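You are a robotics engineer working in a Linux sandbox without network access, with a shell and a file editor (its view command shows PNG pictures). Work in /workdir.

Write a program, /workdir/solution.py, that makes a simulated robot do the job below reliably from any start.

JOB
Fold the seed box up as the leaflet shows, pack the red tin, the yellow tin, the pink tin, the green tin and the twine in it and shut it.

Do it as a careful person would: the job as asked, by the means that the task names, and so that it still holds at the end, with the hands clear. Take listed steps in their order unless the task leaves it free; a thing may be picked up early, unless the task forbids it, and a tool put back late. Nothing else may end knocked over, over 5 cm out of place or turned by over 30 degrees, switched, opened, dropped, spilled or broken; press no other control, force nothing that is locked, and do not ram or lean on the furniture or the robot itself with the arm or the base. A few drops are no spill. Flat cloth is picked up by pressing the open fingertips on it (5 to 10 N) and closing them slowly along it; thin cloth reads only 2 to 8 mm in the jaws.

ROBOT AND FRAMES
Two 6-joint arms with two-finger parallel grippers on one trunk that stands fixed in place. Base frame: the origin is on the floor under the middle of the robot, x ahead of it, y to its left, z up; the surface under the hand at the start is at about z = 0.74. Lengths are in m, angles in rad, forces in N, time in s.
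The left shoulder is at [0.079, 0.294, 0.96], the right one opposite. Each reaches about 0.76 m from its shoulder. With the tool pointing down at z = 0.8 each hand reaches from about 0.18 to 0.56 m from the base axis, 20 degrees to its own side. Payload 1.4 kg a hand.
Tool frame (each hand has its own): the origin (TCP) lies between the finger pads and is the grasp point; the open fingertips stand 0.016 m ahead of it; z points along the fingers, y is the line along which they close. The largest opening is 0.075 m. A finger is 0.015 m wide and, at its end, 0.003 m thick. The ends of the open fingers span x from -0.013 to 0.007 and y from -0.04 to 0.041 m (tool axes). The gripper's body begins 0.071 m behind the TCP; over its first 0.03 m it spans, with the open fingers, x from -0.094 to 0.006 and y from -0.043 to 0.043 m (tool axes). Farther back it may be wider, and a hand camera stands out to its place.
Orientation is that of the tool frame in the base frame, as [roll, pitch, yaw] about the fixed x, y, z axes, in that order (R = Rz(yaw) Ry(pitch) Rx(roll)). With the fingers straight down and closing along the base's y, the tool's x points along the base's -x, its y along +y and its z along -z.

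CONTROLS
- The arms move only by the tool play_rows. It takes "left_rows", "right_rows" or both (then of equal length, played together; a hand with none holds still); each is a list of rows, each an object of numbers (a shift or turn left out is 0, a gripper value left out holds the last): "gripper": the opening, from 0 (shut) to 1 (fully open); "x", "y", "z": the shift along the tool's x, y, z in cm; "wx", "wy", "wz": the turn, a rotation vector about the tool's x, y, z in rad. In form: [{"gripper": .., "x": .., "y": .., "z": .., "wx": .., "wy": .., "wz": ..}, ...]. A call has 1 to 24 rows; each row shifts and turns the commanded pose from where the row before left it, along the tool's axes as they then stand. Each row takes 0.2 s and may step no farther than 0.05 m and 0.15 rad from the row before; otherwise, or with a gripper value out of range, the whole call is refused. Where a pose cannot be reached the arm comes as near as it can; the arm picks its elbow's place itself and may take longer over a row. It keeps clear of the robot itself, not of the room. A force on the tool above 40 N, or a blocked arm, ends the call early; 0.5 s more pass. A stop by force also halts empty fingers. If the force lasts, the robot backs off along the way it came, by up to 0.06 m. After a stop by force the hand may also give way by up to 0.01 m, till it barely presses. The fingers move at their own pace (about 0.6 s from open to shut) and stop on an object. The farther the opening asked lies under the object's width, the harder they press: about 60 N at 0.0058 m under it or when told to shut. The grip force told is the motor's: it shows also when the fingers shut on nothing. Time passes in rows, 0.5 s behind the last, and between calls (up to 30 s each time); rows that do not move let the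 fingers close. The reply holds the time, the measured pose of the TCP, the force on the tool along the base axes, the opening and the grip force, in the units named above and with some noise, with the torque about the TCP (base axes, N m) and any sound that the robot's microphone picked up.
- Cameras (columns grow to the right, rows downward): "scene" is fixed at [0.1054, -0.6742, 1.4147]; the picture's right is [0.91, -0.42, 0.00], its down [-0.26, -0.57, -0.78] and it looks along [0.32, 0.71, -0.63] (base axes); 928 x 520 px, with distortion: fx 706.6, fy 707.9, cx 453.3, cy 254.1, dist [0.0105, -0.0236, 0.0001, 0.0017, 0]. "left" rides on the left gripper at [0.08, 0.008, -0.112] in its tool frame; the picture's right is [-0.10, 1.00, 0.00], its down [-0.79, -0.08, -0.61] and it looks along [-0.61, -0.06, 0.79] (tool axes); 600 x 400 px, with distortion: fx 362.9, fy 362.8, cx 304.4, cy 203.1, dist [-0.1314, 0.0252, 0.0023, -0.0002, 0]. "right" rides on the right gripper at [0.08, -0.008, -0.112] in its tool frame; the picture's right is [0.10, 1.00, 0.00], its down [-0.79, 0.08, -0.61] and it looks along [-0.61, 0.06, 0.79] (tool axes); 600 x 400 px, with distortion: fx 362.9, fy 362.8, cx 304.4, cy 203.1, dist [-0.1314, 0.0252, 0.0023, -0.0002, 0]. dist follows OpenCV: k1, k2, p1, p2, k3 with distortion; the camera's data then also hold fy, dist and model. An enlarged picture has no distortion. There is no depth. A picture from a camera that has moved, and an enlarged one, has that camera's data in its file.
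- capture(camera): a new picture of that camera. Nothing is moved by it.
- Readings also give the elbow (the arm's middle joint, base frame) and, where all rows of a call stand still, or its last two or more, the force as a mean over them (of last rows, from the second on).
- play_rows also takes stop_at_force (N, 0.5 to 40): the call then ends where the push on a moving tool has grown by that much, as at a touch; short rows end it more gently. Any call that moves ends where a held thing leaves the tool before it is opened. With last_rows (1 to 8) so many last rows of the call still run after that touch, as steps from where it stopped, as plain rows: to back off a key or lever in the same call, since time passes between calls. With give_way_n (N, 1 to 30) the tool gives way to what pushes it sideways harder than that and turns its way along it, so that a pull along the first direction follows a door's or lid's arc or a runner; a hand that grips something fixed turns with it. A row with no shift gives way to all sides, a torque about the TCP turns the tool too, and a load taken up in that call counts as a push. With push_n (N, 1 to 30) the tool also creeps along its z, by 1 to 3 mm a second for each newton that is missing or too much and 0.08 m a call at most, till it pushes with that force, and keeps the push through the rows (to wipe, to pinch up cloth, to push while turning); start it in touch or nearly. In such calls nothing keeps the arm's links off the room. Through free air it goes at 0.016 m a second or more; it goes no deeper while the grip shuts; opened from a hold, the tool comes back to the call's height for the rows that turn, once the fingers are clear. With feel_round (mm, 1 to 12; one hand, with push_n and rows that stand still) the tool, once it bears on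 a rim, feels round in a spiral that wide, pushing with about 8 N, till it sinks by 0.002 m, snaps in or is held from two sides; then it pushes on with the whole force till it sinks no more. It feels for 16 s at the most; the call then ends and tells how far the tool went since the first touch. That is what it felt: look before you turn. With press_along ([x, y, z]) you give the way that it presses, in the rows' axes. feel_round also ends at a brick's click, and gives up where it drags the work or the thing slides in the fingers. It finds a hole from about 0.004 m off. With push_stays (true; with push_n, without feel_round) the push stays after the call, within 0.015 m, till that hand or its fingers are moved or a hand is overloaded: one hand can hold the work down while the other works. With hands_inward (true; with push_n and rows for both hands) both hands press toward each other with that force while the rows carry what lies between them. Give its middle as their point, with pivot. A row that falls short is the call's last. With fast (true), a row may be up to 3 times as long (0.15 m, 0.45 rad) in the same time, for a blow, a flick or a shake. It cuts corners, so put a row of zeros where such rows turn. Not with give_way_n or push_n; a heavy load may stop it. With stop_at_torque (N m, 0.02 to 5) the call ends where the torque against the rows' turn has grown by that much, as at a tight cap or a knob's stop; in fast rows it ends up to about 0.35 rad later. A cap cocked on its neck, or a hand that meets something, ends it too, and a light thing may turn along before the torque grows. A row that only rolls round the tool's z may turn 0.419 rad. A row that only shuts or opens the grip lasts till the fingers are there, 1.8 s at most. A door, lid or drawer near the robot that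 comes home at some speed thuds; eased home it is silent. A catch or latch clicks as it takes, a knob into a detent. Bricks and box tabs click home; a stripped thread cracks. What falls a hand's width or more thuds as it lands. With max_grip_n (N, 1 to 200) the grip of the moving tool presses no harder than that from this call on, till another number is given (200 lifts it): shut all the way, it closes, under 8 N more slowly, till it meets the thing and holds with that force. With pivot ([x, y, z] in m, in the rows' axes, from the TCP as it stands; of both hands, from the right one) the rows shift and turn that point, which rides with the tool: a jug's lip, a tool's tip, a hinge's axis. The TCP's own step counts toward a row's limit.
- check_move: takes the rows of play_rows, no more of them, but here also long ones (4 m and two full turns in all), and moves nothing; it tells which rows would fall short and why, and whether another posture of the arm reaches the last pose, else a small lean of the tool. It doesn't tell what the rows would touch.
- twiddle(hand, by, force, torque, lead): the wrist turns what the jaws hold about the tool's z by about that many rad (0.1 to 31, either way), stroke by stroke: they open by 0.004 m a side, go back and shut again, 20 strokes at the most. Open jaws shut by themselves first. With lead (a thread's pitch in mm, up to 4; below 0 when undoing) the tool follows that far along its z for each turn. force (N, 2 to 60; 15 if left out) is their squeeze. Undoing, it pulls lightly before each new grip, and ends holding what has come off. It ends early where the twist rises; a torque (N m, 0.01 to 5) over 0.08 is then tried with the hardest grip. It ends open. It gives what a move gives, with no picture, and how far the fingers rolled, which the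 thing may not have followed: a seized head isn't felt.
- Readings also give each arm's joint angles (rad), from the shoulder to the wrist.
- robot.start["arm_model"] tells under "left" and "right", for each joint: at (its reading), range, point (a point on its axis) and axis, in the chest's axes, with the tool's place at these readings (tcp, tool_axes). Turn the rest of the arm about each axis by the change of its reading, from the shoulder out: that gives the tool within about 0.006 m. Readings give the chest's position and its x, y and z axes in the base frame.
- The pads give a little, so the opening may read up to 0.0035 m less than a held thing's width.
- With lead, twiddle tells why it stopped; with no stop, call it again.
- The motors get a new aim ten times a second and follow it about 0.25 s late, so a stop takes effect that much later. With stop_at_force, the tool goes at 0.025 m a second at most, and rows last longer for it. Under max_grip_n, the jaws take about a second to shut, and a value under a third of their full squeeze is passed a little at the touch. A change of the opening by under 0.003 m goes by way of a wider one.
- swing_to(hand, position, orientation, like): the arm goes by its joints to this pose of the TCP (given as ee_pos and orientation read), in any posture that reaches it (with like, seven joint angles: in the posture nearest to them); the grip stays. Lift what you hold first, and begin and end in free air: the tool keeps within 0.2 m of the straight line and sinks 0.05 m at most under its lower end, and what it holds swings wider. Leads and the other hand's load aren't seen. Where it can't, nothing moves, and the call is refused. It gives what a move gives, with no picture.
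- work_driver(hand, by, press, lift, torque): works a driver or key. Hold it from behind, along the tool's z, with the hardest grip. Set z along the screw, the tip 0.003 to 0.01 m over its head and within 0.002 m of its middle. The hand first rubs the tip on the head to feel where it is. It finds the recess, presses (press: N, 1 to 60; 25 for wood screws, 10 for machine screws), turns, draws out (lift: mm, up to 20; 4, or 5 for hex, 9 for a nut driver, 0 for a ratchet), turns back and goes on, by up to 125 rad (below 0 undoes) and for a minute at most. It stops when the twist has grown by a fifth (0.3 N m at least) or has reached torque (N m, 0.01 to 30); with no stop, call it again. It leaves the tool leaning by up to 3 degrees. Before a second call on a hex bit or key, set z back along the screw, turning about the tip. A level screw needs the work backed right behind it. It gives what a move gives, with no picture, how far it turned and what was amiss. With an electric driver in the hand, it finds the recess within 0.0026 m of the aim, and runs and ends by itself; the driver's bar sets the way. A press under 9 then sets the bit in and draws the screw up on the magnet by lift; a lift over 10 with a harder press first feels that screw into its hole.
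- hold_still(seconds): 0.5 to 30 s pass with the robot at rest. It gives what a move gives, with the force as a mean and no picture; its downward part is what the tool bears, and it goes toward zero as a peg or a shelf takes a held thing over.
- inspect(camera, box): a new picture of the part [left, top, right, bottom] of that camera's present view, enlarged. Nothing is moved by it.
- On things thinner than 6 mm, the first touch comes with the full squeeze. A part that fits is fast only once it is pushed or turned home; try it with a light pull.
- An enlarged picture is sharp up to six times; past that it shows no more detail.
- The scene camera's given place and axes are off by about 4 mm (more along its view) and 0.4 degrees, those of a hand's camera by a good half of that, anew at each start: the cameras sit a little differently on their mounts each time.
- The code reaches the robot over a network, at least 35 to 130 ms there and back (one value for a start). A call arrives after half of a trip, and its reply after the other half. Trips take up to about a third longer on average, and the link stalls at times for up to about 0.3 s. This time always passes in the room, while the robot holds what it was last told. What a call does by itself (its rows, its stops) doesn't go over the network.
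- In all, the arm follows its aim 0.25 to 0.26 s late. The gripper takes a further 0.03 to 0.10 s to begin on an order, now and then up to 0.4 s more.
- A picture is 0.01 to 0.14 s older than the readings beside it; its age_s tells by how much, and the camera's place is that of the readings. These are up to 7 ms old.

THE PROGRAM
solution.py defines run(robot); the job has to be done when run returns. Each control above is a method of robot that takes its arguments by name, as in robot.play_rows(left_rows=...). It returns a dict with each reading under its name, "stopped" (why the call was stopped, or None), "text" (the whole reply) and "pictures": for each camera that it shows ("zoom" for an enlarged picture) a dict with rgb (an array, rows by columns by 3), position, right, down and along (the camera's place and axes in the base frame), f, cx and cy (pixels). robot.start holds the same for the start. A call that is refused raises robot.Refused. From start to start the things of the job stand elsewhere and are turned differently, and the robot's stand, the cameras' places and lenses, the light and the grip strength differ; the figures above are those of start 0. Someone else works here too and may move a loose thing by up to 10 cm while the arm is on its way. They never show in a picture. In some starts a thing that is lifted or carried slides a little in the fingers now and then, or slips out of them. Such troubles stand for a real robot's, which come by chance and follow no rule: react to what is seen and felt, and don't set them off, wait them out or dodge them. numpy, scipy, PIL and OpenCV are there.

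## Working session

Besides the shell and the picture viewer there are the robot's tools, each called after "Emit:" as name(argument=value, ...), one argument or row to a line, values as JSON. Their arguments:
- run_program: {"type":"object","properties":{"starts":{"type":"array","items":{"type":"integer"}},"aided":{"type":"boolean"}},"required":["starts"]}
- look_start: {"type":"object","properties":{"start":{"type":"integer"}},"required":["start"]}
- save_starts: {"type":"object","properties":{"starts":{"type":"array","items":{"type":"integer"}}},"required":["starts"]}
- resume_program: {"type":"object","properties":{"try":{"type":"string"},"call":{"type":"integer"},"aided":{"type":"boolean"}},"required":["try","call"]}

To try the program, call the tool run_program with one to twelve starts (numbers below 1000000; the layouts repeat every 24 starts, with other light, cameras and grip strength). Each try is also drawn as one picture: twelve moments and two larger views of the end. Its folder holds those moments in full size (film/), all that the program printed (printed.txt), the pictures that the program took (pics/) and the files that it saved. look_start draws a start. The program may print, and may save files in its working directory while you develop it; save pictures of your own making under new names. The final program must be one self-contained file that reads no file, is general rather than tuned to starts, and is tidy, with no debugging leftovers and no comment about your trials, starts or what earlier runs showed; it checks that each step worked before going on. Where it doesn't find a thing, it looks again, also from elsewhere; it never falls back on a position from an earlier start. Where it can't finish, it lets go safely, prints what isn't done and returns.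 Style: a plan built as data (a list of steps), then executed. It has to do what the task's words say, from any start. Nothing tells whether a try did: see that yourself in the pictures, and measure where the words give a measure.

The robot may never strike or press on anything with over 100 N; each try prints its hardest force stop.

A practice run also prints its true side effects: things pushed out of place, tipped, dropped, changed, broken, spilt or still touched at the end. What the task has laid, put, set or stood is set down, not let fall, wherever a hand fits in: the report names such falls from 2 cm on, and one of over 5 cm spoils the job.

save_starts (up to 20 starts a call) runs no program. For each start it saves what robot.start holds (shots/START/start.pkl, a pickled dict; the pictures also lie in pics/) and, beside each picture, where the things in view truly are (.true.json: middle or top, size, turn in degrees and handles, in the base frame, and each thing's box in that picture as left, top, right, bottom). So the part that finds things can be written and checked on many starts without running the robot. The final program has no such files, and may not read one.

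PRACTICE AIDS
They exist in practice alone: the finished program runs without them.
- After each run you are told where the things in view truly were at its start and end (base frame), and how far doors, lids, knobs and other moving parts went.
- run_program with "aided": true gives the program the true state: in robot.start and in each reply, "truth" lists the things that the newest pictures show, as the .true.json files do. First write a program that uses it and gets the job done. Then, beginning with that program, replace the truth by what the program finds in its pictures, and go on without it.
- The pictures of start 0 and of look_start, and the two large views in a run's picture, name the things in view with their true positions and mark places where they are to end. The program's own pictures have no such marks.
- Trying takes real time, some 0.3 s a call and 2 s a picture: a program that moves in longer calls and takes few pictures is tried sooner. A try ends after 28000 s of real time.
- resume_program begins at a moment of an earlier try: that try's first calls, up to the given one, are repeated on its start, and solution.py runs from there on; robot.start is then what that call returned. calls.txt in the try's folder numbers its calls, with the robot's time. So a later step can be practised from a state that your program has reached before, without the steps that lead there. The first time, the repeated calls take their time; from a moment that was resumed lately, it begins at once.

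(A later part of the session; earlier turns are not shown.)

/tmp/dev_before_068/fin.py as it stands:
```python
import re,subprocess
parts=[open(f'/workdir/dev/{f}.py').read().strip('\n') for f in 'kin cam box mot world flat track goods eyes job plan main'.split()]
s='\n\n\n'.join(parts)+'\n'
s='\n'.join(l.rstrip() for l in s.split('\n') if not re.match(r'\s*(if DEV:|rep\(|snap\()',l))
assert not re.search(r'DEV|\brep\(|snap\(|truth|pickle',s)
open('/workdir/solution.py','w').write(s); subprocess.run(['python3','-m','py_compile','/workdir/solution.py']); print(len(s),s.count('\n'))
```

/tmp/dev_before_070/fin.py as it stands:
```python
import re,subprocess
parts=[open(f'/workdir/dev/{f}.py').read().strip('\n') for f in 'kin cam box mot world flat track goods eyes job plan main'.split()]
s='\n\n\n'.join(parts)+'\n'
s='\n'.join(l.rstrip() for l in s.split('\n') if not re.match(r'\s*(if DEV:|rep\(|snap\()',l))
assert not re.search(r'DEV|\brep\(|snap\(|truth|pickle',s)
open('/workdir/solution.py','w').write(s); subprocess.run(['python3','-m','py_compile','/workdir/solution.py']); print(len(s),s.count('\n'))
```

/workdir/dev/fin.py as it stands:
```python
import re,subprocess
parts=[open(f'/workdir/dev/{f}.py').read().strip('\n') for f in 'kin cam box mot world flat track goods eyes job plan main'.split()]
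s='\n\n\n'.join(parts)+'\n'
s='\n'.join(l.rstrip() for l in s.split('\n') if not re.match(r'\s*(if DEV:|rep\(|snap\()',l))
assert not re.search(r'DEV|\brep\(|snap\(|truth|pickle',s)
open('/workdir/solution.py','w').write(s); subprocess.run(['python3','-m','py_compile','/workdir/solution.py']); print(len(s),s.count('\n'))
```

Emit:
run_program(
  starts=[52,48],
  aided=true,
)

```text
start 52: the program ran to its end; ended at 174 s after 108 calls; force stops 0; side effects: none; picture: runs/071_start52/film.png
truly, at the start (base frame, m): seed box middle [0.357, 0.262, 0.741], turned -179.0 degrees; red tin middle [0.573, 0.266, 0.755], turned -26.0 degrees; seed box inside top [0.358, 0.26, 0.743], turned -179.0 degrees; yellow tin middle [0.578, 0.2, 0.755], turned -9.0 degrees; pink tin middle [0.583, 0.134, 0.755], turned 8.0 degrees; green tin middle [0.588, 0.068, 0.755], turned 25.0 degrees; twine middle [0.593, 0.003, 0.756], turned -86.0 degrees; red sock middle [0.264, -0.369, 0.767]; dark wooden tray middle [0.328, -0.365, 0.76], turned -90.0 degrees; red sock middle [0.397, -0.365, 0.765]; seed box right side middle [0.235, 0.259, 0.741], turned to 0.0 degrees (shut 90.0, open 0.0); seed box right front ear middle [0.233, 0.361, 0.741], turned to -0.0 degrees (shut 90.0, open 0.0); seed box front wall middle [0.355, 0.364, 0.741], turned to -0.0 degrees (shut 90.0, open 0.0); seed box wall top middle [0.354, 0.393, 0.741], turned to -0.0 degrees (shut 90.0, open 0.0); hand towel middle [0.34, -0.166, 0.76]; seed box inner wall middle [0.353, 0.422, 0.741], turned to -0.0 degrees (shut 90.0, open 0.0)
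truly, at the end (base frame, m): seed box middle [0.359, 0.262, 0.741], turned -178.0 degrees; red tin middle [0.573, 0.266, 0.755], turned -26.0 degrees; seed box inside top [0.359, 0.26, 0.743], turned -178.0 degrees; twine middle [0.593, 0.003, 0.756], turned -86.0 degrees; seed box left side middle [0.458, 0.265, 0.767], turned to 84.2 degrees (shut 90.0, open 0.0); seed box back wall middle [0.362, 0.16, 0.742], turned to 0.0 degrees (shut 90.0, open 0.0); seed box left front ear middle [0.455, 0.367, 0.767], turned to -0.6 degrees (shut 90.0, open 0.0); seed box right back ear middle [0.24, 0.157, 0.742], turned to 0.1 degrees (shut 90.0, open 0.0); seed box right side middle [0.237, 0.259, 0.742], turned to 0.1 degrees (shut 90.0, open 0.0); seed box front wall middle [0.356, 0.364, 0.742], turned to 0.1 degrees (shut 90.0, open 0.0); seed box lid middle [0.364, 0.063, 0.742], turned to -0.1 degrees (shut 90.0, open 0.0); seed box wall top middle [0.355, 0.393, 0.742], turned to -0.0 degrees (shut 90.0, open 0.0); seed box right lid wing middle [0.253, 0.056, 0.742], turned to -0.0 degrees (shut 90.0, open 0.0); seed box inner wall middle [0.354, 0.421, 0.742], turned to -0.0 degrees (shut 90.0, open 0.0); seed box right front ear middle [0.234, 0.361, 0.742], turned to 0.0 degrees (shut 90.0, open 0.0); seed box left lid wing middle [0.476, 0.063, 0.742], turned to -0.0 degrees (shut 90.0, open 0.0)
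truly, parts that move: seed box right side turns from 90 (shut) to 0 (open) degrees: 0 at the start, 0 to 0.1 on the way, 0.1 at the end; seed box right front ear turns from 90 (shut) to 0 (open) degrees: -0 at the start, -0 to -0 on the way, 0 at the end; seed box front wall turns from 90 (shut) to 0 (open) degrees: -0 at the start, -0 to 0.2 on the way, 0.1 at the end; seed box wall top turns from 90 (shut) to 0 (open) degrees: -0 at the start, -0 to -0 on the way, -0 at the end; seed box inner wall turns from 90 (shut) to 0 (open) degrees: -0 at the start, -0 to -0 on the way, -0 at the end; seed box right lid wing turns from 90 (shut) to 0 (open) degrees: 0 at the start, 0 to 0 on the way, -0 at the end; seed box right back ear turns from 90 (shut) to 0 (open) degrees: 0 at the start, 0 to 0.1 on the way, 0.1 at the end; seed box lid turns from 90 (shut) to 0 (open) degrees: 0 at the start, -0.1 to 0 on the way, -0.1 at the end

start 48: the program ran to its end; ended at 190 s after 113 calls; force stops 0; side effects: none; picture: runs/071_start48/film.png
truly, at the start (base frame, m): seed box middle [0.29, 0.097, 0.741], turned 173.0 degrees; red tin middle [0.596, 0.084, 0.755], turned -31.0 degrees; seed box inside top [0.29, 0.095, 0.743], turned 173.0 degrees; yellow tin middle [0.595, 0.018, 0.755], turned -14.0 degrees; pink tin middle [0.593, -0.048, 0.755], turned 3.0 degrees; green tin middle [0.592, -0.114, 0.755], turned 20.0 degrees; twine middle [0.59, -0.18, 0.756], turned -91.0 degrees; seed box lid middle [0.264, -0.101, 0.741], turned to -0.0 degrees (shut 90.0, open 0.0); seed box lid flap middle [0.252, -0.192, 0.741], turned to 0.0 degrees (shut 90.0, open 0.0); seed box front wall middle [0.303, 0.198, 0.741], turned to -0.0 degrees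 (shut 90.0, open 0.0); hand towel middle [0.34, -0.266, 0.76]; seed box left lid wing middle [0.374, -0.118, 0.741], turned to 0.0 degrees (shut 90.0, open 0.0); seed box wall top middle [0.307, 0.227, 0.741], turned to 0.0 degrees (shut 90.0, open 0.0); seed box inner wall middle [0.311, 0.255, 0.741], turned to 0.0 degrees (shut 90.0, open 0.0); seed box left front ear middle [0.424, 0.183, 0.741], turned to -0.0 degrees (shut 90.0, open 0.0); seed box left side middle [0.411, 0.081, 0.741], turned to -0.0 degrees (shut 90.0, open 0.0)
truly, at the end (base frame, m): seed box middle [0.307, 0.124, 0.741], turned 179.0 degrees; red tin middle [0.596, 0.084, 0.755], turned -31.0 degrees; seed box inside top [0.307, 0.122, 0.743], turned 179.0 degrees; yellow tin middle [0.595, 0.018, 0.755], turned -14.0 degrees; pink tin middle [0.593, -0.048, 0.755], turned 3.0 degrees; green tin middle [0.592, -0.114, 0.755], turned 20.0 degrees; twine middle [0.59, -0.18, 0.756], turned -91.0 degrees; seed box left side middle [0.409, 0.123, 0.767], turned to 77.4 degrees (shut 90.0, open 0.0); seed box back wall middle [0.306, 0.022, 0.741], turned to 0.0 degrees (shut 90.0, open 0.0); seed box left back ear middle [0.408, 0.021, 0.766], turned to 0.2 degrees (shut 90.0, open 0.0); seed box left front ear middle [0.41, 0.225, 0.766], turned to -0.0 degrees (shut 90.0, open 0.0); seed box lid middle [0.305, -0.075, 0.741], turned to 0.0 degrees (shut 90.0, open 0.0); seed box left lid wing middle [0.417, -0.08, 0.742], turned to 0.1 degrees (shut 90.0, open 0.0); seed box front wall middle [0.308, 0.226, 0.742], turned to 0.0 degrees (shut 90.0, open 0.0); seed box right back ear middle [0.184, 0.023, 0.742], turned to 1.3 degrees (shut 90.0, open 0.0); seed box wall top middle [0.308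, 0.255, 0.742], turned to 0.0 degrees (shut 90.0, open 0.0)
truly, parts that move: seed box lid turns from 90 (shut) to 0 (open) degrees: -0 at the start, -0 to 0.1 on the way, 0 at the end; seed box lid flap turns from 90 (shut) to 0 (open) degrees: 0 at the start, 0 to 0 on the way, 0 at the end; seed box front wall turns from 90 (shut) to 0 (open) degrees: -0 at the start, -0 to 0.2 on the way, 0 at the end; seed box left lid wing turns from 90 (shut) to 0 (open) degrees: 0 at the start, 0 to 0.1 on the way, 0.1 at the end; seed box wall top turns from 90 (shut) to 0 (open) degrees: 0 at the start, 0 to 0 on the way, 0 at the end; seed box inner wall turns from 90 (shut) to 0 (open) degrees: 0 at the start, 0 to 0 on the way, -0 at the end; seed box left front ear turns from 90 (shut) to 0 (open) degrees: -0 at the start, -0 to -0 on the way, -0 at the end; seed box left side turns from 90 (shut) to 0 (open) degrees: -0 at the start, -0 to 131.7 on the way, 77.4 at the end
```

```bash
cd /workdir; for s in 48 52; do awk '/^== 1 /,0' runs/071_start$s/log.txt | grep -v "^  view" | cut -c1-120 | head -42; done
```

```text
== 1 shove
goal [330. 144.] -6.0
look v26 err 2 -1 -0 | 
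[109] L 36 -37 4 e 1 -2 3 w75.1/0 n 0 0 -1 | 
[112] L 68 13 0 e -1 -2 -1 w75.1/0 n 2 3 -7 | box 319 127 -7
[114] L 34 -38 62 e -1 -3 1 w75.1/0 n 0 1 -1 | 
look v27 err 0 2 1 | 
got [317. 132.] -6.0
-- call 67 t 116 cpu 1
== 2 far side up
arrange 0.0071 ['left', 25, 1, 0] [40, -100]
look v28 err -0 1 0 | 
[132] R 42 -106 -2 e 2 -6 -4 w0.0/46 n 4 1 -18 | 
[137] L 160 24 -1 e 3 -1 1 w75.1/0 n 0 0 -0 | 
[139] L 153 20 -3 e 5 -5 -2 w75.1/0 n -7 1 -3 | 
[140] L 112 21 -4 e 1 -4 -4 w74.7/0 n -6 1 -14 | 
level -0.1 -0.7
[141] L 113 20 -4 e 1 -5 -4 w72.4/5 n -6 1 -14 | 
[142] L 75 21 -2 e 0 -4 -4 w63.8/18 n -6 1 -14 | FS=3
[143] L 77 22 -3 e -6 -3 -4 w63.3/15 n -5 1 -14 | FS=6
[146] L 82 23 -4 e -1 -2 -6 w45.2/9 n -7 0 -10 | box 316 126 -6 FS=25
[148] L 83 23 -4 e -1 -2 -6 w45.2/8 n -7 0 -10 | box 316 126 -5
[150] L 95 25 1 e 11 0 -1 w44.7/0 n -2 0 -4 | box 316 126 -6 FS=8
[152] L 160 26 41 e 0 1 -4 w74.9/0 n -1 0 2 | 
look v30 err -0 1 1 | 
[162] L 157 25 -1 e 0 0 1 w74.7/0 n 0 0 -0 | 
[164] L 146 22 -3 e -1 -3 -1 w75.0/2 n -6 1 -4 | 
[166] L 128 30 15 e -13 5 -4 w75.0/2 n -7 0 1 | box 307 123 -1 FS=28
[167] L 127 28 27 e -5 3 -4 w75.0/2 n -6 0 2 | box 307 123 -1 tilt 4 back=4 FS=34 FBE=2 NBE=4
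[168] L 104 29 40 e -10 4 -3 w75.0/2 n -5 0 1 | box 307 123 -1 back=0 FS=68 FBE=1 NBE=1
[169] L 81 27 43 e -8 2 -2 w75.0/2 n -3 0 -2 | FS=95
[170] L 69 26 36 e 1 1 1 w74.9/1 n -3 0 -4 | FS=114
[171] L 63 24 26 e 4 -1 1 w74.9/1 n -2 0 -4 | FS=130
[172] L 62 23 25 e 5 -2 2 w74.9/1 n -2 0 -5 | 
[182] L 121 25 86 e 3 0 1 w74.4/0 n 0 0 -0 | FBE=0 FS=77
look v32 err 1 2 1 | 
-- call 113 t 190 cpu 9
== 1 far side up
arrange 0.0068 ['left', 25, -1, 0] [-20, -50]
look v26 err 2 2 0 | 
[112] R -22 -52 -3 e -2 -2 -5 w0.3/38 n 4 0 -14 | box 358 262 1
[116] L 156 24 1 e -1 -1 2 w74.6/0 n 0 0 -1 | 
[118] L 149 24 -1 e 1 -1 0 w74.7/0 n -7 0 -5 | 
[119] L 109 26 -2 e -2 1 -2 w74.7/0 n -6 0 -15 | 
level -0.4 -0.8
[120] L 111 25 -1 e -1 0 -1 w70.5/5 n -6 0 -15 | 
[121] L 74 27 -0 e -3 2 -2 w65.9/8 n -6 0 -15 | FS=3
[123] L 75 26 -0 e -6 1 -2 w65.2/15 n -5 0 -15 | FS=7
[125] L 65 25 -5 e -17 0 -7 w36.0/0 n -4 0 -12 | 
[128] L 47 26 -9 e -34 1 -10 w0.0/9 n -2 -1 -12 | 
[129] L 82 24 1 e 1 -1 -0 w0.0/9 n 0 0 -6 | 
[131] L 159 27 40 e -1 2 -5 w75.2/0 n 0 0 2 | box 359 262 1
look v28 err -0 0 -0 | 
[140] L 159 25 1 e 2 0 3 w75.2/0 n 0 0 -1 | 
[142] L 154 25 -1 e 6 0 0 w75.2/0 n -7 0 -4 | 
[144] L 139 24 18 e -3 -1 -1 w75.2/0 n -7 0 2 | FS=30
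[145] L 132 24 30 e -1 -1 -1 w75.2/0 n -6 0 2 | FS=46
[146] L 116 24 42 e -3 -1 -0 w75.2/0 n -5 0 1 | FS=68
[147] L 90 24 45 e -9 -1 -2 w75.2/0 n -4 0 -1 | FS=100
[148] L 67 25 36 e -8 0 -6 w75.2/0 n -3 0 -1 | FS=132
[149] L 68 25 30 e 12 0 5 w75.2/0 n -2 0 -3 | FS=135 FFE=-1 FBE=-1
[150] L 68 25 29 e 11 0 4 w75.2/0 n -2 0 -4 | 
[150] L 67 26 29 e 11 1 4 w75.2/0 n -2 0 -5 | 
[151] L 67 25 28 e 11 0 4 w75.2/0 n -3 0 -6 | box 359 262 2 FFE=-2 FBE=-2
[152] L 67 26 28 e 10 1 3 w75.2/0 n -3 0 -7 | FS=137 FFE=-4 FBE=-4
[153] L 66 26 27 e 10 1 3 w75.2/0 n -3 0 -7 | FS=138 FFE=-6 FBE=-6
[154] L 66 26 26 e 9 1 2 w75.2/0 n -4 0 -8 | FFE=-8 FBE=-8
[154] L 65 25 26 e 9 0 2 w75.2/0 n -4 0 -9 | FS=140 FFE=-10 FBE=-10
[155] L 64 25 25 e 8 0 1 w75.2/0 n -4 0 -9 | FS=141 FFE=-13 FBE=-13
[166] L 124 24 82 e 1 -1 -1 w75.2/0 n 0 0 1 | FS=84 FFE=-1 FBE=-1
look v30 err 1 0 -1 | 
-- call 107 t 173 cpu 5
== 2 far side up
-- call 108 t 174 cpu 0
```

```bash
cd /workdir; python3 dev/fin.py; cp solution.py /tmp/final_072.py; python3 -m pyflakes solution.py 2>&1 | head; pkill -f ch.py
```

```text
130901 2405
python3.13: No module named pyflakes
```

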